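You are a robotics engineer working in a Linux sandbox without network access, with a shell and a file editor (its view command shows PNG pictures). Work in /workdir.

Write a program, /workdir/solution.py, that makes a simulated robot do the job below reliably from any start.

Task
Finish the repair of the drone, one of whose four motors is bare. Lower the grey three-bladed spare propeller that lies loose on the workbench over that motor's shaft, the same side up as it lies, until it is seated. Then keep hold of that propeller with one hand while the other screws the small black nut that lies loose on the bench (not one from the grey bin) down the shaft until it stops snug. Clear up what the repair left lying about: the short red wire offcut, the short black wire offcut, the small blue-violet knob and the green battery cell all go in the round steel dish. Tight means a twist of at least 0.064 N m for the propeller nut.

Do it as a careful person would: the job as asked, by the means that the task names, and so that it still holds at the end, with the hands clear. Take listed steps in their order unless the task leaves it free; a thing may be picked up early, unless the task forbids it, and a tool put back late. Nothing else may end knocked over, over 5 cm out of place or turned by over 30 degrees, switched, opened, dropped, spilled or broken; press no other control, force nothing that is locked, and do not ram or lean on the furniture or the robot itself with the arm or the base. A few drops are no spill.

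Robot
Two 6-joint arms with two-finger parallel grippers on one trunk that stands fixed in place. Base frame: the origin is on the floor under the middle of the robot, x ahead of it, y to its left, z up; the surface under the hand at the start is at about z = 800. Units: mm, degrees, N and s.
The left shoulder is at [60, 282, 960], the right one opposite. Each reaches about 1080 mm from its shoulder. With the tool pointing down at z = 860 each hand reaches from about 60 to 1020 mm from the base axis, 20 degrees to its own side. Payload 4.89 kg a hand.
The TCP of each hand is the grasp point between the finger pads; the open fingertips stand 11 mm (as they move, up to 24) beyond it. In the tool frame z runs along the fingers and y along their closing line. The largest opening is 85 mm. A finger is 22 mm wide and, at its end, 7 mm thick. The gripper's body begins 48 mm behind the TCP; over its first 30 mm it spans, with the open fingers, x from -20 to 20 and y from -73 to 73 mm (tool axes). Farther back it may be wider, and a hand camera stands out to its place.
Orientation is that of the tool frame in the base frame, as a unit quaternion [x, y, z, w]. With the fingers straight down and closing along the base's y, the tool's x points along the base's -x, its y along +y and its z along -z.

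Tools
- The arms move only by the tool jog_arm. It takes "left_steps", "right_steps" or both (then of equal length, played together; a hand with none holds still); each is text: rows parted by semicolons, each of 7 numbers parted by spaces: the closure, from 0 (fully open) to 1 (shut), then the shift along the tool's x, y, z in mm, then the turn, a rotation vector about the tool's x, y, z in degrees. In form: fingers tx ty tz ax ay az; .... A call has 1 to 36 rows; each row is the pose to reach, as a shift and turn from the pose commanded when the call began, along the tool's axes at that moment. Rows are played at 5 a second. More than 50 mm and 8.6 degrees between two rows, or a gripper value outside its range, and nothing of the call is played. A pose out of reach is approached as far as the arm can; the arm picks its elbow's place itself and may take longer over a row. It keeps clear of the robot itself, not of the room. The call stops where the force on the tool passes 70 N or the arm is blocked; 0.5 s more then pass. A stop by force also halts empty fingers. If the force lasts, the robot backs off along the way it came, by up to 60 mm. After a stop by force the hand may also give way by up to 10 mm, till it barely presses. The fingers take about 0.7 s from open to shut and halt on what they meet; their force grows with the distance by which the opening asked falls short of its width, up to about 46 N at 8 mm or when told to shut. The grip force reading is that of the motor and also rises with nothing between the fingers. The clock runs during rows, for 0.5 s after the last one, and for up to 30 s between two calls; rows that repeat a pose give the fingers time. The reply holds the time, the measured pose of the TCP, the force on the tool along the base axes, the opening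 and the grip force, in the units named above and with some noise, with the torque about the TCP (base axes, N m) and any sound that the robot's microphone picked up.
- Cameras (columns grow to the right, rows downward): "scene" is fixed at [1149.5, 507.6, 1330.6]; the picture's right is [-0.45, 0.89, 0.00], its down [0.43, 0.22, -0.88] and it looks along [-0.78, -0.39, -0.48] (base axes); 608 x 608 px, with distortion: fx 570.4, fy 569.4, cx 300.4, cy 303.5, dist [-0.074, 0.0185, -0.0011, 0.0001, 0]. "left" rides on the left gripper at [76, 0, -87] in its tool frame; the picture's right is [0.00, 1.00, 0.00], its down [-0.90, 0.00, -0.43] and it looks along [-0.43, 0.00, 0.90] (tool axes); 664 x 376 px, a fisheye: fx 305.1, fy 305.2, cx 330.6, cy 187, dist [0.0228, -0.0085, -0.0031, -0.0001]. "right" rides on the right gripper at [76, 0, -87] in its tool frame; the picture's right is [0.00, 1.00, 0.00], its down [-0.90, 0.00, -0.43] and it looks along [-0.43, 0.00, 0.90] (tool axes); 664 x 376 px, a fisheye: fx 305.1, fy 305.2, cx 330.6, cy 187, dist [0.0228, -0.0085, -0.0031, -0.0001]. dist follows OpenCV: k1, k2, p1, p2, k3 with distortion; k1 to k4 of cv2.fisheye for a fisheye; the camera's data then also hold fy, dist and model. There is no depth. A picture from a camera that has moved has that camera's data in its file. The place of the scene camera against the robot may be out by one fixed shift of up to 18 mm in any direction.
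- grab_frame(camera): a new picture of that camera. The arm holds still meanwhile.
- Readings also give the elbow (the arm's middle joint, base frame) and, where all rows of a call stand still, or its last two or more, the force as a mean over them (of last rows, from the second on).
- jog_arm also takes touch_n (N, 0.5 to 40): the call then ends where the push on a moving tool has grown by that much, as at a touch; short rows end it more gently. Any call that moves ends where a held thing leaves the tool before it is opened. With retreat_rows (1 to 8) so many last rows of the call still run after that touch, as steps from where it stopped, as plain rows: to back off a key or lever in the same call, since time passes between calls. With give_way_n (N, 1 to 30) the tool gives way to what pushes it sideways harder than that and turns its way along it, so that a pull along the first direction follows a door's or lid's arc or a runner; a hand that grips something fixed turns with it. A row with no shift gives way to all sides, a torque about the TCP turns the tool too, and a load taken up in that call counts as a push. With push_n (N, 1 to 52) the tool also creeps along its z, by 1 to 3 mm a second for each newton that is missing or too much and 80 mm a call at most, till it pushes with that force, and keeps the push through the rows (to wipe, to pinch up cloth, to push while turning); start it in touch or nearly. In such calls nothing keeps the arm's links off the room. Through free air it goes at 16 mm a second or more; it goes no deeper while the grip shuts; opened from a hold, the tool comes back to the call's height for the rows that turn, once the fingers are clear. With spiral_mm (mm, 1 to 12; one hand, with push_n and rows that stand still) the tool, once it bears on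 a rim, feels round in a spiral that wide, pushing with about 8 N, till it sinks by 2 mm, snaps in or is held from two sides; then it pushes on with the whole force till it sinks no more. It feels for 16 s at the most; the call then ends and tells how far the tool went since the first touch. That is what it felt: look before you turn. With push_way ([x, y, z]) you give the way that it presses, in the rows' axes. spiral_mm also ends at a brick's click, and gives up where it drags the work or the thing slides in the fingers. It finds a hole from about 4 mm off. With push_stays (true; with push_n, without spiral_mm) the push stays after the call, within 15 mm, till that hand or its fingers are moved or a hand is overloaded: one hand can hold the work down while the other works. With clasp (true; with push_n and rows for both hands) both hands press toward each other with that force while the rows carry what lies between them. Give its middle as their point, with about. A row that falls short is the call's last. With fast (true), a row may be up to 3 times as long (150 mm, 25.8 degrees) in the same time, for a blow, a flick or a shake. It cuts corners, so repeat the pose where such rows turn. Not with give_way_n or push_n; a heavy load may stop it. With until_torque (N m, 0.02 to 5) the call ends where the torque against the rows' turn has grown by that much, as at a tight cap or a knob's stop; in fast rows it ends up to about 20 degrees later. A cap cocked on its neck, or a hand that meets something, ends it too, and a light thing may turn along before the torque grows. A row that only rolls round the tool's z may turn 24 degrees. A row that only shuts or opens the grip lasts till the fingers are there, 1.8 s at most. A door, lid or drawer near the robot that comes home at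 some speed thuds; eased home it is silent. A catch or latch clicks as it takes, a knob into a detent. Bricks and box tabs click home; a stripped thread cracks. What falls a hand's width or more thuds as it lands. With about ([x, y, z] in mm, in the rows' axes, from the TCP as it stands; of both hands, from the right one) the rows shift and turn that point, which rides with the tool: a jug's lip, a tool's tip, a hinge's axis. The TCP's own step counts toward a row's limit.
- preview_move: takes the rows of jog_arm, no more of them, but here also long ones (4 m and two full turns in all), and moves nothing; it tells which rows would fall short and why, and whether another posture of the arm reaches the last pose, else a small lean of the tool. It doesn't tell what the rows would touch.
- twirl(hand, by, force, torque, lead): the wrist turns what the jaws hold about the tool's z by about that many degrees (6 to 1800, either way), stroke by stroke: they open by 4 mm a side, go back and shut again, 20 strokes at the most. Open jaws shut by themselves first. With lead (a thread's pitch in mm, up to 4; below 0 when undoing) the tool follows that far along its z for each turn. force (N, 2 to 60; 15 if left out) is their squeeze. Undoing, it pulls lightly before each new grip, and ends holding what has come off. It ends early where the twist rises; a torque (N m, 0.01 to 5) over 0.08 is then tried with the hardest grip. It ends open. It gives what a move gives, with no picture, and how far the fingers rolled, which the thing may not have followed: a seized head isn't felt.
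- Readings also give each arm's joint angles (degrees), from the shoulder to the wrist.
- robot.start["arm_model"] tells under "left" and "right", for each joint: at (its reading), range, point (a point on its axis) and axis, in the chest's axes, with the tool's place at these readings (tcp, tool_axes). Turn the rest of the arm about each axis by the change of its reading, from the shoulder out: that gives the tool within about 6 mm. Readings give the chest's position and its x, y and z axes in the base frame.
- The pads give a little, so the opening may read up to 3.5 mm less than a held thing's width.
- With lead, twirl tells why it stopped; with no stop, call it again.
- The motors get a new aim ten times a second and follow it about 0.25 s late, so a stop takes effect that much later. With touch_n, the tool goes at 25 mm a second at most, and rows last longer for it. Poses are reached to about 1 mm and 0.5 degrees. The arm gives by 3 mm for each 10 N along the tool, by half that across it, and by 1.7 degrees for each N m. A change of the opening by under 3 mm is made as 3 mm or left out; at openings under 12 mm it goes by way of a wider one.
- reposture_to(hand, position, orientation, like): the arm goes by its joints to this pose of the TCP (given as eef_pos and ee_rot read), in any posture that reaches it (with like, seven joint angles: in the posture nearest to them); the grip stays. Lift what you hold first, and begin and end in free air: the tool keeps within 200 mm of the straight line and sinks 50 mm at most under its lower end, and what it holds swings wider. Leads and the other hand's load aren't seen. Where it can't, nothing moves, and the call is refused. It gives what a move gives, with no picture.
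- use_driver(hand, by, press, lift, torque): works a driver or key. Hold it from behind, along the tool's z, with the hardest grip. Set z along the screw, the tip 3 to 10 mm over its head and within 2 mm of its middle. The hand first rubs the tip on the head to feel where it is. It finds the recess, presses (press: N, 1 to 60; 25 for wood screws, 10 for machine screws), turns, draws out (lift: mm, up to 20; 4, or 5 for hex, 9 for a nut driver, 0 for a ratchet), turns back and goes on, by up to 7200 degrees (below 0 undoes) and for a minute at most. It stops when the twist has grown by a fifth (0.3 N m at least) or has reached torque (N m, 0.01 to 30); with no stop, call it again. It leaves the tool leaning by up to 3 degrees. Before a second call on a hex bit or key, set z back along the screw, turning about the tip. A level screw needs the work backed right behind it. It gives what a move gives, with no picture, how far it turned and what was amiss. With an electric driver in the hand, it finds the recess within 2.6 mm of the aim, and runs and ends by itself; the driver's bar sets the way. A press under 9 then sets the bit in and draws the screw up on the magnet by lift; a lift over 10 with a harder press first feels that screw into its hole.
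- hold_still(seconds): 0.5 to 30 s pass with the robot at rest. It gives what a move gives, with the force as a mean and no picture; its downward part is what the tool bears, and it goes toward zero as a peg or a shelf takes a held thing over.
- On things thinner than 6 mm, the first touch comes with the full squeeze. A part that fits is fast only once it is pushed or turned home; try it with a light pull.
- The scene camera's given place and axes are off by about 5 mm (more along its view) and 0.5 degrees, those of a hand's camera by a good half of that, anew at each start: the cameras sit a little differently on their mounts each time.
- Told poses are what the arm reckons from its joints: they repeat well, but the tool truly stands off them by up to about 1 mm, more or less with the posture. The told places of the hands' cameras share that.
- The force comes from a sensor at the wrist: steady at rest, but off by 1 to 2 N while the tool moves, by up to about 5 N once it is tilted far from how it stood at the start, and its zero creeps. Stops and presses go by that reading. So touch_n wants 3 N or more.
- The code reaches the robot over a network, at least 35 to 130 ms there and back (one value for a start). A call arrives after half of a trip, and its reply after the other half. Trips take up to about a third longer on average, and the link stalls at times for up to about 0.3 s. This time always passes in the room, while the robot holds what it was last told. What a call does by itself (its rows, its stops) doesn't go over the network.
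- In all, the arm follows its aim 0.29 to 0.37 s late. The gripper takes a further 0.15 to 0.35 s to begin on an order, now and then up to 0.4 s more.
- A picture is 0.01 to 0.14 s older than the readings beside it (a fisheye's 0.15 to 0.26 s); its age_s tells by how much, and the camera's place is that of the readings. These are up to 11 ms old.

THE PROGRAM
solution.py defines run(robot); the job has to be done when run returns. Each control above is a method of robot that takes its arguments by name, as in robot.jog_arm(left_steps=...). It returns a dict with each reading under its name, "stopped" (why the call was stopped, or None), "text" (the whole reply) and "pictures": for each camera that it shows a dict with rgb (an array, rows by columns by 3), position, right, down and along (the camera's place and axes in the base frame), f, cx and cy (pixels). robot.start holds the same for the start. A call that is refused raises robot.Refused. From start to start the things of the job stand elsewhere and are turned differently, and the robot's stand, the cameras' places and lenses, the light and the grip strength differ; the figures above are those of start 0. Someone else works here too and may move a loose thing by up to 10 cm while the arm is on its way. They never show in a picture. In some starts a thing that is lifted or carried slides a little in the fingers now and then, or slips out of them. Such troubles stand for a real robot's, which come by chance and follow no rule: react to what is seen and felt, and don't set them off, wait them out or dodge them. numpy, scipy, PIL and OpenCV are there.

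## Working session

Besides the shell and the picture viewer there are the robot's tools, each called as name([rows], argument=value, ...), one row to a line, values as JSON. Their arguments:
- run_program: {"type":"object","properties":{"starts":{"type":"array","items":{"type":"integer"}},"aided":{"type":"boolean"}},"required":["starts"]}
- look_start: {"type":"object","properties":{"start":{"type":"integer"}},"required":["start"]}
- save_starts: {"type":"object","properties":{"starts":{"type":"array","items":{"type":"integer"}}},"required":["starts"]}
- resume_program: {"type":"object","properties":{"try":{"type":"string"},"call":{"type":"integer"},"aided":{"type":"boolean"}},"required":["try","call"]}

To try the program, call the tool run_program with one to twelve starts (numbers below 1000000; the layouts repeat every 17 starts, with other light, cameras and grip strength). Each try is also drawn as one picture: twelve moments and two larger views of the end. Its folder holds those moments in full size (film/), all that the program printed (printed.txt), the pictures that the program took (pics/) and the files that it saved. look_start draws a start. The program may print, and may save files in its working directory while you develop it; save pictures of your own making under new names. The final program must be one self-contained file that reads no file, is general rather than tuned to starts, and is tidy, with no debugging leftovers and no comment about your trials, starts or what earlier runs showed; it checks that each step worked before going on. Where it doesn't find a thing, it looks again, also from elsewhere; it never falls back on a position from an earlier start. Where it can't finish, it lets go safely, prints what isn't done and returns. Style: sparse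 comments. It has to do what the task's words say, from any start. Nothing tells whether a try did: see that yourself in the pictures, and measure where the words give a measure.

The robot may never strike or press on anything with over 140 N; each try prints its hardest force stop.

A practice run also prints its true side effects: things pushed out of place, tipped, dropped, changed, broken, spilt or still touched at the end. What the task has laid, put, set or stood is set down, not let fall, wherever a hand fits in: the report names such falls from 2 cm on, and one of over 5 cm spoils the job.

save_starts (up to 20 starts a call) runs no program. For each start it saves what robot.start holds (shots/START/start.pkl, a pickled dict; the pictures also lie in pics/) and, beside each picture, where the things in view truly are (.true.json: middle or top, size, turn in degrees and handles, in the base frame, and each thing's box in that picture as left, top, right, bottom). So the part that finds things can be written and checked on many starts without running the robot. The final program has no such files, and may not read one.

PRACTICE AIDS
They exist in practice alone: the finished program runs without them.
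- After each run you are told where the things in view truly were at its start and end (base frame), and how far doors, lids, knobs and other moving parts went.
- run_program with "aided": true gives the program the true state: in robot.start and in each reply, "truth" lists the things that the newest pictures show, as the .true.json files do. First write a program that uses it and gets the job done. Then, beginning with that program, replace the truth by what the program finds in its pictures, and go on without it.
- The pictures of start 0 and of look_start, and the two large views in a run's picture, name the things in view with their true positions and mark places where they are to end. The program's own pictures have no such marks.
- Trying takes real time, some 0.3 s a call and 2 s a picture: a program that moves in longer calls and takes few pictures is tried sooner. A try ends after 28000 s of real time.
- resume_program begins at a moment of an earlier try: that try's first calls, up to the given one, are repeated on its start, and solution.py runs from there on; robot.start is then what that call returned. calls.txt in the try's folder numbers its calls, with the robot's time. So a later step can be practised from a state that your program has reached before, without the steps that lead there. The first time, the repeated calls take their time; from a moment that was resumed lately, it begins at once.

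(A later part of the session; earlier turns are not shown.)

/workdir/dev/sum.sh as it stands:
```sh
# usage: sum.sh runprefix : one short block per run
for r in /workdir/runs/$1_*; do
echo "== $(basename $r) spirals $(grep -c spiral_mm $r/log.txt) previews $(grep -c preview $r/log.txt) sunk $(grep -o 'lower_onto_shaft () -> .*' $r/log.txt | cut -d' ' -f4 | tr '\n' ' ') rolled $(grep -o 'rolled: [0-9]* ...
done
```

```bash
cd /workdir; sh dev/sum.sh 029; ls; wc -l src/*.py; ls runs 2>/dev/null | tail -5
```

```text
== 029_start10 spirals 0 previews 0 sunk 14.70 3.40  rolled 1010 900 329  endz 901.6  snap 1 thud 0 calR res 0.31
== 029_start14 spirals 1 previews 0 sunk 14.49 4.29  rolled 1010 900 341  endz 901.3  snap 1 thud 0 calR res 0.24
== 029_start16 spirals 0 previews 0 sunk 14.60 4.40  rolled 1010 900 251  endz 901.4  snap 1 thud 0 calR res 0.32
== 029_start17 spirals 1 previews 0 sunk 14.99 4.29  rolled 1010 900 421  endz 901.3  snap 1 thud 0 calR res 0.45
== 029_start18 spirals 1 previews 0 sunk 14.30 3.99  rolled 1010 900 255  endz 902.0  snap 1 thud 0 calR res 0.94
== 029_start22 spirals 1 previews 0 sunk 14.49 4.10  rolled 1010 900 253  endz 902.3  snap 1 thud 0 calR res 0.14
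== 029_start26 spirals 0 previews 1 sunk 15.10 4.50  rolled 1010 900 254  endz 901.9  snap 1 thud 0 calR res 0.25
== 029_start6 spirals 0 previews 0 sunk 14.81 4.50  rolled 1010 900 251  endz 902.0  snap 1 thud 0 calR res 0.37
dev
pics
runs
shots
solution.py
src
start0
v
   73 src/a_head.py
  252 src/b_see.py
  208 src/c_move.py
  613 src/d_job.py
   61 src/z_dev.py
 1207 total
029_start17
029_start18
029_start22
029_start26
029_start6
```

```bash
cd /workdir; cat src/a_head.py src/b_see.py
```

```text
"""Fits the spare propeller and its nut to the drone, then clears the leftovers into the dish."""
import itertools
from collections import namedtuple
from contextlib import suppress
from functools import cached_property

import cv2
import numpy as np
from scipy import ndimage, optimize
from scipy.spatial.transform import Rotation

BENCH = 800.0
UP = np.array([0.0, 0.0, 1.0])
MOTOR_TOP = BENCH + 67.5
SHAFT_TOP = BENCH + 84.5
HUB_HEIGHT = 8.0
DISH_RIM = BENCH + 30.0
DISH_RADIUS = 64.0
DISH_FLOOR = BENCH + 14.0
FLOOR_RADIUS = 53.7
TALLEST = BENCH + 90.0

# alone: the least share of bare bench round the thing.
Kind = namedtuple('Kind', 'colour height length thickness alone')
KINDS = {
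    'nut': Kind('dark', 2.0, (7, 16), (5.5, 13), 0.6),
    'red wire': Kind('red', 2.3, (32, 50), (3, 8.5), 0.6),
    'black wire': Kind('dark', 2.3, (32, 50), (3, 8.5), 0.6),
    'knob': Kind('violet', 9.0, (15, 36), (14, 27), 0.35),
    'cell': Kind('green', 9.0, (54, 82), (13, 27), 0.25),
}
Sighting = namedtuple('Sighting', 'place angle score')


class Trouble(Exception):
    """A step cannot go on."""


class Slipped(Trouble):
    """The hand has lost what it held."""


class OutOfReach(Trouble):
    """The arm cannot take a pose."""


def heading(degrees):
    a = np.radians(degrees)
    return np.stack([np.cos(a), np.sin(a), np.zeros_like(a)], -1)


def bearing(vector):
    return float(np.degrees(np.arctan2(vector[1], vector[0])))


def wrap(degrees, period=360.0):
    return (degrees + period / 2) % period - period / 2


def at_height(place, z):
    return np.array([place[0], place[1], z], float)


def apart(a, b):
    return float(np.hypot(a[0] - b[0], a[1] - b[1]))


def pointing_down(yaw=0.0, lean=0.0):
    """Tool axes, fingers down; lean tips the wrist away from the camera's side."""
    turn = Rotation.from_euler('z', yaw, degrees=True).as_matrix()
    tip = Rotation.from_euler('y', lean, degrees=True).as_matrix()
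    return turn @ np.diag([-1.0, 1.0, -1.0]) @ tip


# ---------------------------------------------------------------- seeing

class View:
    """A picture from a hand camera. mount corrects the camera's told place and axes."""

    def __init__(self, picture, mount):
        self.picture = picture
        told = Rotation.from_matrix(np.array([picture[k] for k in ('right', 'down', 'along')]).T).as_matrix()
        self.origin = np.array(picture['position']) + told @ mount[:3]
        self.axes = told @ Rotation.from_rotvec(mount[3:], degrees=True).as_matrix()
        height = self.origin[2] - BENCH
        self.half = 1.1 * height
        self.step = self.half / 300
        self.centre = self.origin + 0.3 * height * self.axes[:, 2]

    def pixel(self, points):
        p = self.picture
        q = (points - self.origin) @ self.axes
        r = np.hypot(q[..., 0], q[..., 1]) + 1e-9
        t = np.arctan2(r, q[..., 2])
        t = t * np.polyval([*p['dist'][::-1], 1.0], t * t)
        return q[..., :2] * (t / r)[..., None] * [p['f'], p['fy']] + [p['cx'], p['cy']]

    def slide(self, points, z):
        """Where the lines of sight through the points cross the height z."""
        rays = points - self.origin
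        return self.origin + rays * ((z - self.origin[2]) / rays[..., 2:])

    def plan(self, centre, half, step, z):
        """The picture as a plan at the height z (rows along x), and where it holds anything."""
        ticks = np.arange(-half, half + 1e-6, step)
        x, y = np.meshgrid(centre[0] + ticks, centre[1] + ticks, indexing='ij')
        uv = self.pixel(np.stack([x, y, np.full_like(x, z)], -1)).astype(np.float32)
        rgb = np.asarray(self.picture['rgb'])
        seen = ((uv > 2) & (uv < np.array(rgb.shape[1::-1]) - 3)).all(-1)
        image = cv2.remap(rgb, uv[..., 0], uv[..., 1], cv2.INTER_CUBIC, borderMode=cv2.BORDER_REPLICATE)
        return image.astype(np.float32), seen

    @cached_property
    def tint(self):
        """The plan of the bench with colours as shares of the bare bench's; 0 out of view."""
        image, seen = self.plan(self.centre, self.half, self.step, BENCH)
        image = cv2.GaussianBlur(image, (0, 0), 0.7)
        light = image.mean(2)
        usual = np.median(image[seen & (light >= np.percentile(light[seen], 55))], axis=0)
        share = image / usual
        smooth = cv2.morphologyEx(share.mean(2), cv2.MORPH_GRADIENT, np.ones((7, 7))) < 0.13
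        bare = (seen & smooth & (share.min(2) > 0.6) & (np.ptp(share, axis=2) < 0.12)).astype(np.float32)
        spread = 15 / self.step
        weight = cv2.GaussianBlur(bare, (0, 0), spread)[..., None] + 0.002
        local = (cv2.GaussianBlur(share * bare[..., None], (0, 0), spread) + 0.002) / weight
        return share / local * seen[..., None]

    @cached_property
    def colours(self):
        r, g, b = np.moveaxis(self.tint, 2, 0)
        return {
            'red': r - np.maximum(g, b) > 0.14,
            'green': (g - r > 0.14) & (g - b > 0.04),
            'violet': (b - np.maximum(r, g) > 0.16) & (np.abs(g - r) < 0.35 * (b - r)),
            'dark': (self.tint.max(2) < 0.62) & (np.ptp(self.tint, axis=2) < 0.16),
        }

    @cached_property
    def open_bench(self):
        """Distance to the edge of the bare bench; below 0 where the bench is hidden."""
        light = cv2.GaussianBlur(self.tint.mean(2), (0, 0), 1.0)
        relief = cv2.morphologyEx(light, cv2.MORPH_GRADIENT, np.ones((3, 3)))
        taken = (relief > 0.055) | (np.abs(light - 1) > 0.2) | (np.ptp(self.tint, axis=2) > 0.12)
        taken = cv2.morphologyEx(patches(taken, 40 / self.step ** 2), cv2.MORPH_CLOSE, disc(7 / self.step))
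        taken = 1 - patches(taken == 0, 3000 / self.step ** 2)
        return (cv2.distanceTransform(1 - taken, cv2.DIST_L2, 3)
                - cv2.distanceTransform(taken, cv2.DIST_L2, 3)) * self.step

    def room(self, points):
        """Free room round points that have bare bench behind them."""
        cells = (self.slide(points, BENCH)[..., :2] - self.centre[:2] + self.half) / self.step
        room = ndimage.map_coordinates(self.open_bench, np.moveaxis(cells, -1, 0), order=1, cval=-50)
        nearness = (self.origin[2] - points[..., 2]) / (self.origin[2] - BENCH)
        return np.where(nearness > 0.1, room * nearness, -50)

    def place_of(self, cell, z):
        return self.slide(at_height(self.centre[:2] - self.half + np.asarray(cell) * self.step, BENCH), z)

    def steep(self, place):
        return apart(place, self.origin) < self.origin[2] - place[2]

    def things(self, name):
        """Blobs of this kind's colour and size that lie by themselves on the bench."""
        kind = KINDS[name]
        mask = cv2.morphologyEx(self.colours[kind.colour].astype(np.uint8), cv2.MORPH_CLOSE,
                                disc(1.5 / self.step))
        count, labels, stats, _ = cv2.connectedComponentsWithStats(mask)
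        plain = (np.abs(self.tint.mean(2) - 1) < 0.25) & (np.ptp(self.tint, axis=2) < 0.12)
        found = []
        for k in range(1, count):
            if not 30 < stats[k, cv2.CC_STAT_AREA] * self.step ** 2 < 2200:
                continue
            blob = ndimage.binary_fill_holes(labels == k)
            cells = np.argwhere(blob)
            axis = np.linalg.eigh(np.cov(cells.T))[1][:, 1]
            length = (np.ptp(cells @ axis) + 1) * self.step
            thickness = len(cells) * self.step ** 2 / length
            place = self.place_of(cells.mean(0), BENCH + kind.height)
            if (kind.length[0] < length < kind.length[1] and kind.thickness[0] < thickness < kind.thickness[1]
                    and self.steep(place)):
                away = cv2.distanceTransform((~blob).astype(np.uint8), cv2.DIST_L2, 3) * self.step
                alone = plain[(away > 3) & (away < 10)].mean()
                if alone > kind.alone:
                    found.append(Sighting(place, bearing(axis), alone))
        return found


def disc(radius):
    n = 2 * max(1, int(round(radius))) + 1
    return cv2.getStructuringElement(cv2.MORPH_ELLIPSE, (n, n))


def patches(mask, least):
    """The parts of a mask that have at least so many cells."""
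    _, labels, stats, _ = cv2.connectedComponentsWithStats(mask.astype(np.uint8))
    return (mask & (stats[labels, cv2.CC_STAT_AREA] >= least)).astype(np.uint8)


def square(half, step):
    ticks = np.arange(-int(half / step), int(half / step) + 1) * step
    return np.meshgrid(ticks, ticks, indexing='ij')


def correlate(image, kernel):
    return cv2.filter2D(image.astype(np.float32), -1, kernel.astype(np.float32))


def summit(scores, centre, half, step, z):
    """The best place within half of the middle of a square map of scores, and its score."""
    rim = int(round((len(scores) - 1) / 2 - half / step))
    inner = scores[rim:-rim, rim:-rim]
    i, j = np.array(np.unravel_index(np.argmax(inner), inner.shape)) + rim
    top = scores[i, j]
    sides = np.array([[scores[i - 1, j], scores[i + 1, j]], [scores[i, j - 1], scores[i, j + 1]]])
    nudge = 0.5 * (sides[:, 0] - sides[:, 1]) / np.minimum(sides.sum(1) - 2 * top, -1e-9)
    cell = np.array([i, j]) + np.clip(nudge, -1, 1) - (len(scores) - 1) / 2
    return at_height(centre[:2] + cell * step, z), float(top)


def slopes(view, centre, half, step, z, faint):
    """Brightness gradients as complex numbers, levelled to about 1 where well above faint."""
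    image, seen = view.plan(centre, half, step, z)
    gx, gy = np.gradient(cv2.GaussianBlur(image.mean(2), (0, 0), 1.0) / step)
    return (gx + 1j * gy) / (np.hypot(gx, gy) + faint) * seen


def doubled(field):
    return field * field / (np.abs(field) + 1e-9)


def agreement(field, kernel):
    return correlate(field.real, kernel.real) + correlate(field.imag, kernel.imag)


def find_circles(view, centre, half, rings, step=0.2, faint=20):
    """Edges on one upright axis, each (radius, z, 1 if brighter outside, -1 if darker, 0 if either)."""
    reach = max(ring[0] for ring in rings) + 6 * step
    x, y = square(reach, step)
    outward = np.exp(1j * np.arctan2(y, x))
    scores = 0
    for radius, z, sign in rings:
        field = slopes(view, centre, half + reach, step, z, faint)
        band = np.exp(-0.5 * ((np.hypot(x, y) - radius) / (1.5 * step)) ** 2)
        kernel = outward * band / band.sum()
        scores += sign * agreement(field, kernel) if sign else agreement(doubled(field), doubled(kernel))
    place, score = summit(scores / len(rings), centre, half, step, rings[0][1])
    return Sighting(place, 0.0, score)


def find_rotor(views, centre, half, z, step=2.0):
    """The outline of three blades at the height z."""
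    field = sum(doubled(slopes(view, centre, half + 90, step, z, 3)) for view in views) / len(views)
    x, y = square(86, step)
    best = Sighting(centre, 0.0, -1.0)
    for angle in np.arange(0, 120, 1.25 * step):
        scores = []
        for blade in np.radians(angle + np.array([0, 120, 240])):
            along, across = x * np.cos(blade) + y * np.sin(blade), y * np.cos(blade) - x * np.sin(blade)
            edge = np.abs(across) - np.interp(along, [20, 35, 55, 80], [7.5, 8.7, 8, 6])
            outline = np.exp(-0.5 * (edge / 1.3) ** 2) * ((along > 20) & (along < 80))
            scores.append(agreement(field, -np.exp(2j * blade) * outline / outline.sum()))
        place, score = summit((np.mean(scores, 0) + np.min(scores, 0)) / 2, centre, half, step, z)
        if score > best.score:
            best = Sighting(place, float(angle), score)
    return best


def find_spokes(view, centre, half, step=0.3):
    """The six bright spokes on top of a bare motor."""
    image, seen = view.plan(centre, half + 20, step, MOTOR_TOP)
    light = image.mean(2) / np.percentile(np.asarray(view.picture['rgb']), 75)
    light = np.minimum(light, 1.0) * seen
    x, y = square(19, step)
    best = Sighting(centre, 0.0, -1.0)
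    for angle in np.arange(0, 60, 10 * step):
        scores = 0
        for spoke in np.radians(angle + np.arange(0, 360, 60)):
            along, across = x * np.cos(spoke) + y * np.sin(spoke), y * np.cos(spoke) - x * np.sin(spoke)
            ridge = (1 - (across / 0.9) ** 2) * np.exp(-0.5 * (across / 0.9) ** 2) * ((along > 7.5) & (along < 15))
            ridge -= np.abs(ridge) * ridge.sum() / np.abs(ridge).sum()
            scores += np.sqrt(np.maximum(correlate(light, ridge / np.abs(ridge).sum()), 0)) / 6
        place, score = summit(scores, centre, half, step, MOTOR_TOP)
        if score > best.score:
            best = Sighting(place, float(angle), score)
    return best


def find_dish(view, centre, half):
    return find_circles(view, centre, half, [(DISH_RADIUS, DISH_RIM, 0), (FLOOR_RADIUS, DISH_FLOOR, 0)], 1.0, 5)


def find_hub(view, centre, half, faint=20):
    return find_circles(view, centre, half, [(6.85, centre[2], 0), (2.5, centre[2], 0)], faint=faint)


def find_shaft_top(view, centre, half):
    return find_circles(view, centre, half, [(2.4, SHAFT_TOP, -1)], faint=60)


def spot(view, name, near, within):
    """The named thing, if the view shows it that near to a place."""
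    if name in KINDS:
        found = [thing for thing in view.things(name) if apart(thing.place, near) < within]
        return min(found, key=lambda thing: apart(thing.place, near), default=None)
    if name == 'motor':
        best, least = find_spokes(view, near, within, 0.3 if within < 30 else 0.6), 0.28
    elif name == 'propeller':
        best, least = find_rotor([view], near, within, BENCH + 5, 1.0 if within < 30 else 2.0), 0.38
    else:
        best, least = find_dish(view, near, within), 0.4
    return best if best.score > least else None


def nut_in_fingers(view, place, axes, depth):
    """Where along the tool's x the held nut darkens the gap between the pads, and how clearly."""
    x = np.arange(-20, 20, 0.1)
    points = place + np.stack(np.meshgrid(x, [-1.0, 0.0, 1.0], [depth], indexing='ij'), -1)[:, :, 0] @ axes.T
    uv = view.pixel(points).astype(np.float32)
    rgb = np.asarray(view.picture['rgb'])
    light = cv2.remap(rgb, uv[..., 0], uv[..., 1], cv2.INTER_CUBIC).mean((1, 2)) / np.percentile(rgb, 75)
    rise = ndimage.gaussian_filter1d(light, 6, order=1) * 20
    middles, halves = np.meshgrid(np.arange(-9, 9, 0.1), np.arange(5.5, 7.3, 0.1))
    near, far = np.interp(middles + halves, x, rise), -np.interp(middles - halves, x, rise)
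    best = np.argmax(near + far)
    return float(middles.flat[best]), float(min(near.flat[best], far.flat[best]))
```

```bash
cd /workdir; cat src/c_move.py
```

```text
# ---------------------------------------------------------------- moving

SHOULDERS = {'left': np.array([60.0, 282.0, 960.0]), 'right': np.array([60.0, -282.0, 960.0])}
CRUISE = BENCH + 160
TWIST_LIMIT = 150


def finger_reach(opening):
    return float(np.interp(opening, [0, 13, 25, 40, 60, 85], [24.5, 24.7, 24.3, 23.1, 19.2, 11.0]))


def hand_points(opening):
    """Points on the outside of the gripper and its camera, in the tool frame."""
    tip, pad, knuckle = finger_reach(opening), opening / 2, 63 + opening / 8
    points = [(x, y, z) for x, z in ((70, -92), (90, -81), (101, -104), (-55, -80)) for y in (-15, 15)]
    points += [(-50, y, z) for y in (-30, 30) for z in (-130, -180, -230)]
    for z in (tip, 12, 0, -10, -18, -35, -52, -68, -85):
        wide = np.interp(-z, [10, 18, 68], [pad + 8, pad + 32, knuckle])
        thick = np.interp(-z, [10, 18, 35], [11, 14, 19])
        across = np.linspace(pad, wide, 2 if z > -18 else 4)
        points += [(x, side * y, z) for x in (-thick, 0, thick) for side in (-1, 1) for y in across]
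    return np.array(points, float)


def drawn_back(place, axes, lift):
    """The place that lies back along the fingers and so much higher."""
    return place + axes[:, 2] * lift / axes[2, 2]


def cruising(place, axes):
    return drawn_back(place, axes, max(CRUISE - place[2], 0))


class Hand:
    def __init__(self, robot, side, readings):
        self.robot, self.side, self.readings = robot, side, readings
        self.mount = np.zeros(6)
        self.calibrated = False
        self.overviews = []
        self.width = 85.0
        self.held_width = None
        self.taken_at = None
        self.snapped = False

    @property
    def place(self):
        return np.array(self.readings[self.side + '_eef_pos'], float)

    @property
    def axes(self):
        return Rotation.from_quat(self.readings[self.side + '_ee_rot']).as_matrix()

    @property
    def opening(self):
        return float(self.readings[self.side + '_opening'])

    @property
    def force(self):
        return np.array(self.readings[self.side + '_force'], float)

    def facing(self, place):
        return bearing(place - SHOULDERS[self.side])

    def twist(self, place, axes):
        """How far the wrist is rolled from the middle of its range."""
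        return wrap(bearing(axes[:, 1]) - 90 - self.facing(place))

    def look(self):
        return View(self.robot.grab_frame(camera=self.side)['pictures'][self.side], self.mount)

    def use(self, tool, **arguments):
        reply = tool(**arguments)
        self.readings.update(reply)
        self.snapped |= any(line.startswith('heard') and 'snap' in line for line in reply['text'].splitlines())
        return reply['stopped']

    def steps(self, poses):
        """Poses in the base frame as this hand's rows."""
        place, axes = self.place, self.axes
        rows, last = [], np.zeros(3)
        for p, a in poses:
            turn = Rotation.from_matrix(axes.T @ a).as_rotvec(degrees=True)
            if np.linalg.norm(turn - last) > 180:
                turn *= 1 - 360 / np.linalg.norm(turn)
            rows.append(' '.join(f'{value:.3f}' for value in (1 - self.width / 85, *(axes.T @ (p - place)), *turn)))
            last = turn
        return {self.side + '_steps': ';'.join(rows)}

    def play(self, poses, **options):
        """Runs through poses; tells why the call was stopped, if it was."""
        stopped = self.use(self.robot.jog_arm, **self.steps(poses), **options)
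        if self.held_width is not None and self.opening < 0.4 * self.held_width:
            self.held_width = None
            raise Slipped('it slipped out of the fingers')
        return stopped

    def route(self, start, goal, pace=45, turn=8):
        """Poses on the straight way between two poses, rolling the way that the wrist can."""
        yaws = [self.facing(place) + self.twist(place, axes) for place, axes in (start, goal)]
        leans = [Rotation.from_euler('z', -yaw, degrees=True) * Rotation.from_matrix(axes)
                 for yaw, (_, axes) in zip(yaws, (start, goal))]
        way, swing = goal[0] - start[0], yaws[1] - yaws[0]
        tip = (leans[1] * leans[0].inv()).as_rotvec(degrees=True)
        count = int(np.ceil(max(np.linalg.norm(way) / pace, np.linalg.norm([swing, *tip]) / turn, 1)))
        return [(start[0] + share * way,
                 (Rotation.from_euler('z', yaws[0] + share * swing, degrees=True)
                  * Rotation.from_rotvec(share * tip, degrees=True) * leans[0]).as_matrix())
                for share in np.arange(1, count + 1) / count]

    def reach(self, place, axes=None, pace=45, **options):
        """Goes straight to a pose, until a stop; tells why it stopped, if it did."""
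        goal = place, self.axes if axes is None else axes
        turn, most, rest = (18, 9, 2) if options.get('fast') else (8, 20, 1)
        while True:
            poses = self.route((self.place, self.axes), goal, pace, turn)
            if len(poses) <= most:
                return self.play(poses + poses[-1:] * rest, **options)
            stopped = self.play(poses[:most], **options)
            if stopped:
                return stopped
            if np.linalg.norm(self.place - poses[most - 1][0]) > 15:
                raise Trouble('the arm cannot follow')

    def go(self, place, axes=None, pace=45, **options):
        stopped = self.reach(place, axes, pace, **options)
        if np.linalg.norm(self.place - place) > (3 if stopped else 12):
            raise Trouble(f'the {self.side} hand did not get there ({stopped or "out of reach"})')

    def nudge(self, shift, rows=3, **options):
        return self.play([(self.place + shift, self.axes)] * rows, **options)

    def settle(self, place, point=(0, 0, 0)):
        """Brings a point of the tool as near to a place as the arm's finest step allows."""
        for _ in range(5):
            error = place - self.place - self.axes @ point
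            if np.abs(error).max() < 0.6:
                return
            if self.nudge(error * (np.abs(error) >= 0.6), rows=2, touch_n=8):
                raise Trouble('something is in the way')

    def rise(self):
        if self.place[2] < CRUISE - 5:
            self.go(cruising(self.place, self.axes), pace=25)

    def travel(self, place, axes):
        """Goes over everything on the bench, and comes down along the fingers."""
        self.rise()
        if self.held_width is None:
            self.go(cruising(place, axes), axes, pace=65, fast=True)
        else:
            self.go(cruising(place, axes), axes, pace=35)
        if place[2] < CRUISE - 1:
            self.go(place, axes, pace=15)

    def can_travel(self, place, axes):
        start = cruising(self.place, self.axes), self.axes
        poses = [start, *self.route(start, (cruising(place, axes), axes), 80, 25), (place, axes)]
        return 'fall short' not in self.robot.preview_move(**self.steps(poses))['text']

    def park(self):
        self.travel(np.array([400.0, np.copysign(450, SHOULDERS[self.side][1]), BENCH + 260]), pointing_down())

    def open(self, width):
        self.width, self.held_width = width, None
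        self.nudge(0, rows=2)

    def grasp(self, least, most):
        self.width = 0.0
        self.nudge(0)
        if not least < self.opening < most:
            self.open(self.opening + 14)
            raise Trouble('the fingers did not close on it')
        self.held_width, self.taken_at = self.opening, (self.place, self.axes)

    def set_down(self, place, axes):
        """Lowers what is held until it is at the place or touches, and lets go."""
        self.reach(place + 6 * UP, axes, pace=5, touch_n=7)
        if self.place[2] < place[2] + 9:
            self.reach(place, axes, pace=1.5, touch_n=5)
        if self.place[2] > place[2] + 14:
            raise Trouble('something is in the way')
        self.open(self.opening + 8)

    def back_off(self):
        """Puts back what is carried, lets go of anything else and gets clear."""
        if self.held_width is not None:
            place, axes = self.taken_at
            self.travel(place - 40 * axes[:, 2], axes)
            self.set_down(place + 0.5 * UP, axes)
        elif self.opening > self.width + 2:
            self.open(min(self.opening + 14, 85))
        self.rise()

    def calibrate(self, marks):
        """Fits the camera's mount so that all marks, (view, place), stand on one upright line."""
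        pixels = [view.pixel(place) for view, place in marks]

        def misfit(x):
            errors = [View(view.picture, x[:6]).pixel(at_height(x[6:], place[2])) - uv
                      for (view, place), uv in zip(marks, pixels)]
            return np.concatenate([np.ravel(errors) / 0.4, x[:3] / 2.0, x[3:6] / 0.25])

        start = np.r_[self.mount, np.mean([place[:2] for _, place in marks], 0)]
        fit = optimize.least_squares(misfit, start, loss='soft_l1', f_scale=2.0)
        self.mount, self.calibrated = fit.x[:6], True
        return fit.x[6:]
```

```bash
cd /workdir; sed -n 1,330p src/d_job.py
```

```text
# ---------------------------------------------------------------- the job

OVERVIEWS = {'left': [(400, 340, 290), (730, 60, 220)],
             'right': [(710, -170, 250), (560, -130, 260), (370, -170, 260)]}
LOOKOUTS = list(itertools.product((250, 420, 590, 760), (-380, -130, 120, 370)))
NUT_HEIGHT = 7.0
THREAD_PITCH = 0.8
THREAD_TURNS = 6
TIGHT = 0.12

# The opening to come with, the fingertips' height, the openings that mean a hold, and the ways to try.
Grip = namedtuple('Grip', 'width tips least most leans shifts')
WIRE_GRIP = Grip(22, 0.0, 2.5, 9, (0, -15, 15, -30, 30), (-13, 13))
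GRIPS = {
    'nut': Grip(20, 1.5, 6, 11, (0,), (0,)),
    'red wire': WIRE_GRIP,
    'black wire': WIRE_GRIP,
    'knob': Grip(36, 3.0, 11, 24, (0, -20, 20), (0,)),
    'cell': Grip(33, 3.0, 14, 21, (0, -20, 20), (0,)),
}
# Where each leftover goes: x and y from the dish's middle, and the way it is to lie.
SLOTS = {'red wire': (-7, 22, 90), 'black wire': (-7, -22, 90), 'knob': (-29, 0, 0), 'cell': (22, 0, 90)}
Rod = namedtuple('Rod', 'start end radius')


def blades(rotor):
    return [Rod(rotor.place, rotor.place + 84 * heading(rotor.angle + turn), 10) for turn in (0, 120, 240)]


def distance_to_line(points, start, end):
    way = end - start
    share = np.clip((points - start) @ way / (way @ way + 1e-9), 0, 1)
    return np.linalg.norm(points - start - share[..., None] * way, axis=-1)


def corner_at(point, yaw, lean, opening):
    """The pose that has the lowest part of the fingertips at a point."""
    axes = pointing_down(yaw, lean)
    return point + 11 * np.sign(lean) * axes[:, 0] - finger_reach(opening) * axes[:, 2], axes


def hub_grip(hub, blade):
    """The tool leans so that its fingers' corners fit between the blades' roots."""
    return corner_at(at_height(hub, BENCH + 1.5) + heading(blade - 14), blade + 166, 30, 13)


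def blade_grip(shaft, blade):
    """From the blade's tip, one finger over it and one under it, rolled to its pitch."""
    out = heading(blade)
    normal = np.sin(np.radians(20)) * heading(blade + 90) + np.cos(np.radians(20)) * UP
    sin, cos = np.sin(np.radians(50)), np.cos(np.radians(50))
    x, z = cos * out - sin * normal, -sin * out - cos * normal
    return at_height(shaft, MOTOR_TOP + 6.7) + 56 * out + 11 * x - 12 * z, np.array([x, np.cross(z, x), z]).T


class Job:
    def __init__(self, robot):
        self.robot = robot
        readings = dict(robot.start)
        self.left, self.right = Hand(robot, 'left', readings), Hand(robot, 'right', readings)
        self.last_seen = {}
        self.lifted = set()
        self.rods = []
        self.nut_turns = 0.0
        self.shaft = self.rotor = self.dish = None

    # ------------------------------------------------------------ finding

    @property
    def overviews(self):
        return self.left.overviews + self.right.overviews

    def survey(self):
        self.right.park()
        for hand in (self.left, self.right):
            hand.overviews = []
            for x, y, height in OVERVIEWS[hand.side]:
                hand.travel(np.array([x, y, BENCH + height], float), pointing_down())
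                hand.overviews.append(hand.look())
            hand.park()
        rotors = [find_rotor([view], view.centre + [50, 0, 0], 170, MOTOR_TOP + 6) for view in self.overviews[1:3]]
        self.rods = blades(max(rotors, key=lambda rotor: rotor.score))

    def candidates(self, views, name):
        """What may be the named thing in these views, the likeliest first."""
        if name in KINDS:
            found = [thing for view in views for thing in view.things(name)]
        else:
            found = [spot(view, name, view.centre, 0.65 * view.half) for view in views]
        found = [thing for thing in found if thing and self.workable(name, thing.place)]
        found.sort(key=lambda thing: apart(thing.place, self.shaft) if name == 'nut' else -thing.score)
        return [thing.place for thing in found]

    def workable(self, name, place):
        if name in SLOTS and apart(place, self.dish) < DISH_RADIUS:
            return False
        return 200 < place[0] < 900 and abs(place[1]) < (560 if name == 'propeller' else 480)

    def guesses(self, hand, name):
        """Places to look at: where it last was, what the overviews show, then a search of the bench."""
        if name in self.last_seen:
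            yield self.last_seen[name]
        yield from self.candidates(self.overviews if name in KINDS else hand.overviews, name)[:5]
        middle = self.last_seen.get(name, hand.place)
        for x, y in [middle[:2], *sorted(LOOKOUTS, key=lambda lookout: apart(lookout, middle))]:
            pose = np.array([x, y, BENCH + 230]), pointing_down()
            if hand.can_travel(*pose):
                hand.travel(*pose)
                yield from self.candidates([hand.look()], name)[:2]

    def view_of(self, hand, place, twist=0, back=0, height=CRUISE):
        """Looks at a place with the wrist rolled by twist, or by less where the arm cannot."""
        hand.width = 85.0
        for share in (1, 0.7, 0.4, 0):
            yaw = hand.facing(place) + share * twist
            pose = at_height(place - back * heading(yaw), height), pointing_down(yaw)
            if hand.can_travel(*pose):
                hand.travel(*pose)
                return hand.look()
        raise OutOfReach('the hand cannot get there')

    def locate(self, hand, name):
        """Finds a thing and looks at it from all round; gives it with the views."""
        tried = []
        for guess in self.guesses(hand, name):
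            visits = sum(apart(guess, place) < 25 for place in tried)
            if visits >= 2:
                continue
            tried.append(guess)
            with suppress(OutOfReach):
                views = [self.view_of(hand, guess, 60 * visits)]
                first = spot(views[0], name, guess, 120)
                if first and self.workable(name, first.place):
                    marks = self.look_round(hand, name, first.place, views)
                    if len(marks) >= 2:
                        return self.agreed(hand, name, marks), [View(view.picture, hand.mount) for view in views]
        raise Trouble('it is nowhere to be seen')

    def look_round(self, hand, name, place, views):
        marks = [(views[0], spot(views[0], name, place, 8))]
        for twist in (120, -120, -60, 60):
            if len(views) >= 3 and sum(thing is not None for _, thing in marks) >= 2:
                break
            views.append(self.view_of(hand, place, twist, 45))
            marks.append((views[-1], spot(views[-1], name, place, 10 if hand.calibrated else 16)))
        return [(view, thing) for view, thing in marks if thing]

    def agreed(self, hand, name, marks):
        places = np.array([thing.place for _, thing in marks])
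        if name == 'propeller':
            places = np.array([find_hub(view, at_height(thing.place, BENCH + HUB_HEIGHT), 5).place
                               for view, thing in marks])
        place = places.mean(0)
        if name in ('motor', 'red wire', 'black wire') and not hand.calibrated and len(marks) >= 3:
            place[:2] = hand.calibrate([(view, thing.place) for view, thing in marks])
        period = 120 if name == 'propeller' else 180
        turns = sum(np.exp(2j * np.pi * thing.angle / period) for _, thing in marks)
        self.last_seen[name] = place
        return Sighting(place, np.angle(turns) * period / (2 * np.pi), len(marks))

    # ------------------------------------------------------------ keeping clear

    def crowding(self, points, views):
        """A cost for points that come near anything; the last axis but one is summed over."""
        room = np.max([points[..., 2] - TALLEST, *(view.room(points) for view in views)], 0)
        from_above = np.max([room, *(view.room(points) for view in self.overviews)], 0)
        room = np.where(points[..., 2] > BENCH + 30, from_above, room)
        known = np.full(room.shape, 50.0)
        if self.dish is not None:
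            section = np.stack([np.linalg.norm(points[..., :2] - self.dish[:2], axis=-1), points[..., 2]], -1)
            room[section[..., 0] < DISH_RADIUS + 15] = 50
            known = distance_to_line(section, np.array([FLOOR_RADIUS, DISH_FLOOR]), np.array([DISH_RADIUS, DISH_RIM]))
        for rod in self.rods:
            known = np.minimum(known, distance_to_line(points, rod.start, rod.end) - rod.radius)
        return (np.clip(6 - room, 0, 12) ** 2 + 5 * np.clip(7 - known, 0, None) ** 2).sum(-1)

    def roomiest(self, hand, options, width, views):
        """The best of (place, axes, cost) for coming down along the fingers."""
        shape = hand_points(width)
        shape = np.concatenate([shape, shape[shape[:, 2] < -17] - [0, 0, 25]])
        options = [option for option in options if abs(hand.twist(*option[:2])) <= TWIST_LIMIT]
        costs = self.crowding(np.array([place + shape @ axes.T for place, axes, _ in options]), views)
        for k in np.argsort(costs + [option[2] for option in options]):
            if hand.can_travel(*options[k][:2]):
                return options[k][:2]
        raise OutOfReach('the hand cannot get there')

    # ------------------------------------------------------------ picking up

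    def grips(self, hand, name, thing):
        """Ways to take a small thing. A bent wire is taken by one of its straight halves."""
        grip = GRIPS[name]
        if name in ('nut', 'knob'):
            yaws = [(hand.facing(thing.place) + twist, abs(twist) / 10) for twist in range(-135, 136, 15)]
        else:
            yaws = [(thing.angle + turn + skew, 6 * abs(skew)) for turn in (0, 180) for skew in (0, -15, 15)]
        for (yaw, cost), lean, shift in itertools.product(yaws, grip.leans, grip.shifts):
            aim = at_height(thing.place, BENCH + grip.tips) + shift * heading(thing.angle)
            place, axes = corner_at(aim + 4 * np.sign(lean) * heading(yaw), yaw, lean, grip.least)
            yield place, axes, cost + 3 * abs(lean) + abs(hand.twist(place, axes)) / 20

    def come_down(self, hand, place, axes):
        hand.go(place - 8 * axes[:, 2], axes, pace=5, touch_n=8)
        hand.go(place + 3.5 * UP, axes, pace=3, touch_n=8)
        hand.settle(place + 3.5 * UP)

    def take(self, hand, name):
        """Picks a small thing off the bench; gives its sighting and the views of it."""
        thing, views = self.locate(hand, name)
        grip = GRIPS[name]
        place, axes = self.roomiest(hand, self.grips(hand, name, thing), grip.width, views)
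        hand.width = grip.width
        hand.travel(place - 50 * axes[:, 2], axes)
        view = hand.look()
        now = spot(view, name, thing.place, 120)
        if apart(now.place, thing.place) > 8 if now else view.room(thing.place[None])[0] > 15:
            self.last_seen[name] = (now or thing).place
            raise Trouble('it has been moved')
        self.come_down(hand, place, axes)
        if grip.tips:
            hand.go(at_height(hand.place, place[2]), pace=1.5, touch_n=6)
        elif hand.reach(place - 4 * UP, pace=1, touch_n=4) and hand.place[2] > place[2] + 1.4:
            hand.reach(place - 3 * UP, pace=1, touch_n=4)
        hand.grasp(grip.least, grip.most)
        self.lifted.add(name)
        hand.go(drawn_back(place, axes, 45), axes, pace=8)
        return thing, views

    # ------------------------------------------------------------ the propeller

    def find_shaft(self):
        motor, views = self.locate(self.left, 'motor')
        views += [self.view_of(self.left, motor.place, twist, 0, BENCH + 125) for twist in (-90, 0, 90)]
        marks = []
        for view in views:
            spokes = spot(view, 'motor', motor.place, 6)
            if spokes:
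                top = find_shaft_top(view, spokes.place, 3)
                marks += [(view, spokes.place)] + [(view, top.place)] * (top.score > 0.25)
        if len(marks) < 5:
            raise Trouble('the bare motor is not clear to see')
        self.shaft = at_height(self.left.calibrate(marks), SHAFT_TOP)

    def take_propeller(self):
        """Gives where the top of the hub is in the tool frame."""
        hand = self.left
        propeller, views = self.locate(hand, 'propeller')
        options = [hub_grip(propeller.place, propeller.angle + turn) for turn in (0, 120, 240)]
        options = [(place, axes, abs(wrap(bearing(axes[:, 1]) - 210)) / 10) for place, axes in options]
        place, axes = self.roomiest(hand, options, 26, views)
        hand.width = 26
        hand.travel(place - 50 * axes[:, 2], axes)
        hub = find_hub(hand.look(), propeller.place, 6)
        if hub.score < 0.25 or apart(hub.place, propeller.place) > 2.5:
            raise Trouble('it has been moved')
        self.come_down(hand, place, axes)
        hand.go(at_height(hand.place, place[2]), pace=1.5, touch_n=6)
        hand.grasp(11, 15)
        self.lifted.add('propeller')
        hub = hand.axes.T @ (propeller.place - hand.place) * [1, 0, 1]
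        hand.go(hand.place + 35 * UP, axes, pace=6)
        return hub

    def beside_shaft(self, axes):
        return self.shaft - 45 * heading(bearing(axes[:, 0]) - 35) + (HUB_HEIGHT + 10) * UP

    def aim_hub(self, hub, axes):
        """Holds the hub beside the shaft and measures both in one picture."""
        hand = self.left
        hand.go(self.beside_shaft(axes) - axes @ hub, axes, pace=15)
        view = hand.look()
        seen = find_hub(view, hand.place + hand.axes @ hub, 7, faint=10)
        motor = spot(view, 'motor', self.shaft, 10)
        if seen.score < 0.2:
            raise Trouble('the hub has shifted in the fingers')
        if not motor:
            self.shaft = None
            raise Trouble('the motor is not where it was')
        self.shaft = at_height(motor.place, SHAFT_TOP)
        return hand.axes.T @ (seen.place - hand.place) + [0.4, 0, 0]

    def lower_onto_shaft(self, foot, axes, depth, least):
        """Lowers a held bore, whose foot is a point of the tool, over the shaft; gives how far it sank, or 0."""
        hand = self.left

        def sunk():
            return SHAFT_TOP - (hand.place + hand.axes @ foot)[2]

        hand.go(self.shaft + 7 * UP - axes @ foot, axes, pace=10)
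        hand.settle(self.shaft + 3 * UP, foot)
        hand.reach(hand.place - (depth - sunk()) * UP, pace=1, touch_n=6)
        for feel in ({}, {'spiral_mm': 3}):
            if sunk() < least:
                hand.nudge(0, rows=6, push_n=8, push_way=(hand.axes.T @ -UP).tolist(), **feel)
        bore = at_height(hand.place + hand.axes @ foot, SHAFT_TOP)
        if sunk() < least or apart(bore, self.shaft) > 5:
            hand.go(hand.place + (sunk() + 10) * UP, pace=5)
            return 0
        self.shaft = bore
        return sunk()

    def press_until_snap(self, rest, most):
        hand = self.left
        for _ in range(12):
            if hand.snapped or hand.force[2] - rest > most:
                break
            hand.nudge(-2.6 * UP, rows=2)
        hand.nudge(0.45 * max(hand.force[2] - rest, 0) * UP)

    def press_hub(self):
        """Pushes the hub home with the fingertips on either side of the shaft."""
        hand = self.left
        axes = pointing_down(hand.facing(self.shaft))
        hand.width = 8.0
        hand.travel(self.shaft + (finger_reach(8) + 7) * UP, axes)
        hand.settle(self.shaft + (finger_reach(8) + 3) * UP)
        rest = hand.force[2]
        hand.reach(hand.place - 14 * UP, pace=1.5, touch_n=6)
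        self.press_until_snap(rest, 48)
        hand.rise()

    def put_on_propeller(self):
        hand = self.left
        hub = self.take_propeller()
        axes = hub_grip(self.shaft, bearing(SHOULDERS['right'] - self.shaft) + 120)[1]
        hand.go(at_height(hand.place, CRUISE), pace=20)
        hand.go(at_height(self.beside_shaft(axes), CRUISE), axes, pace=35)
        rest, hand.snapped = hand.force[2], False
```

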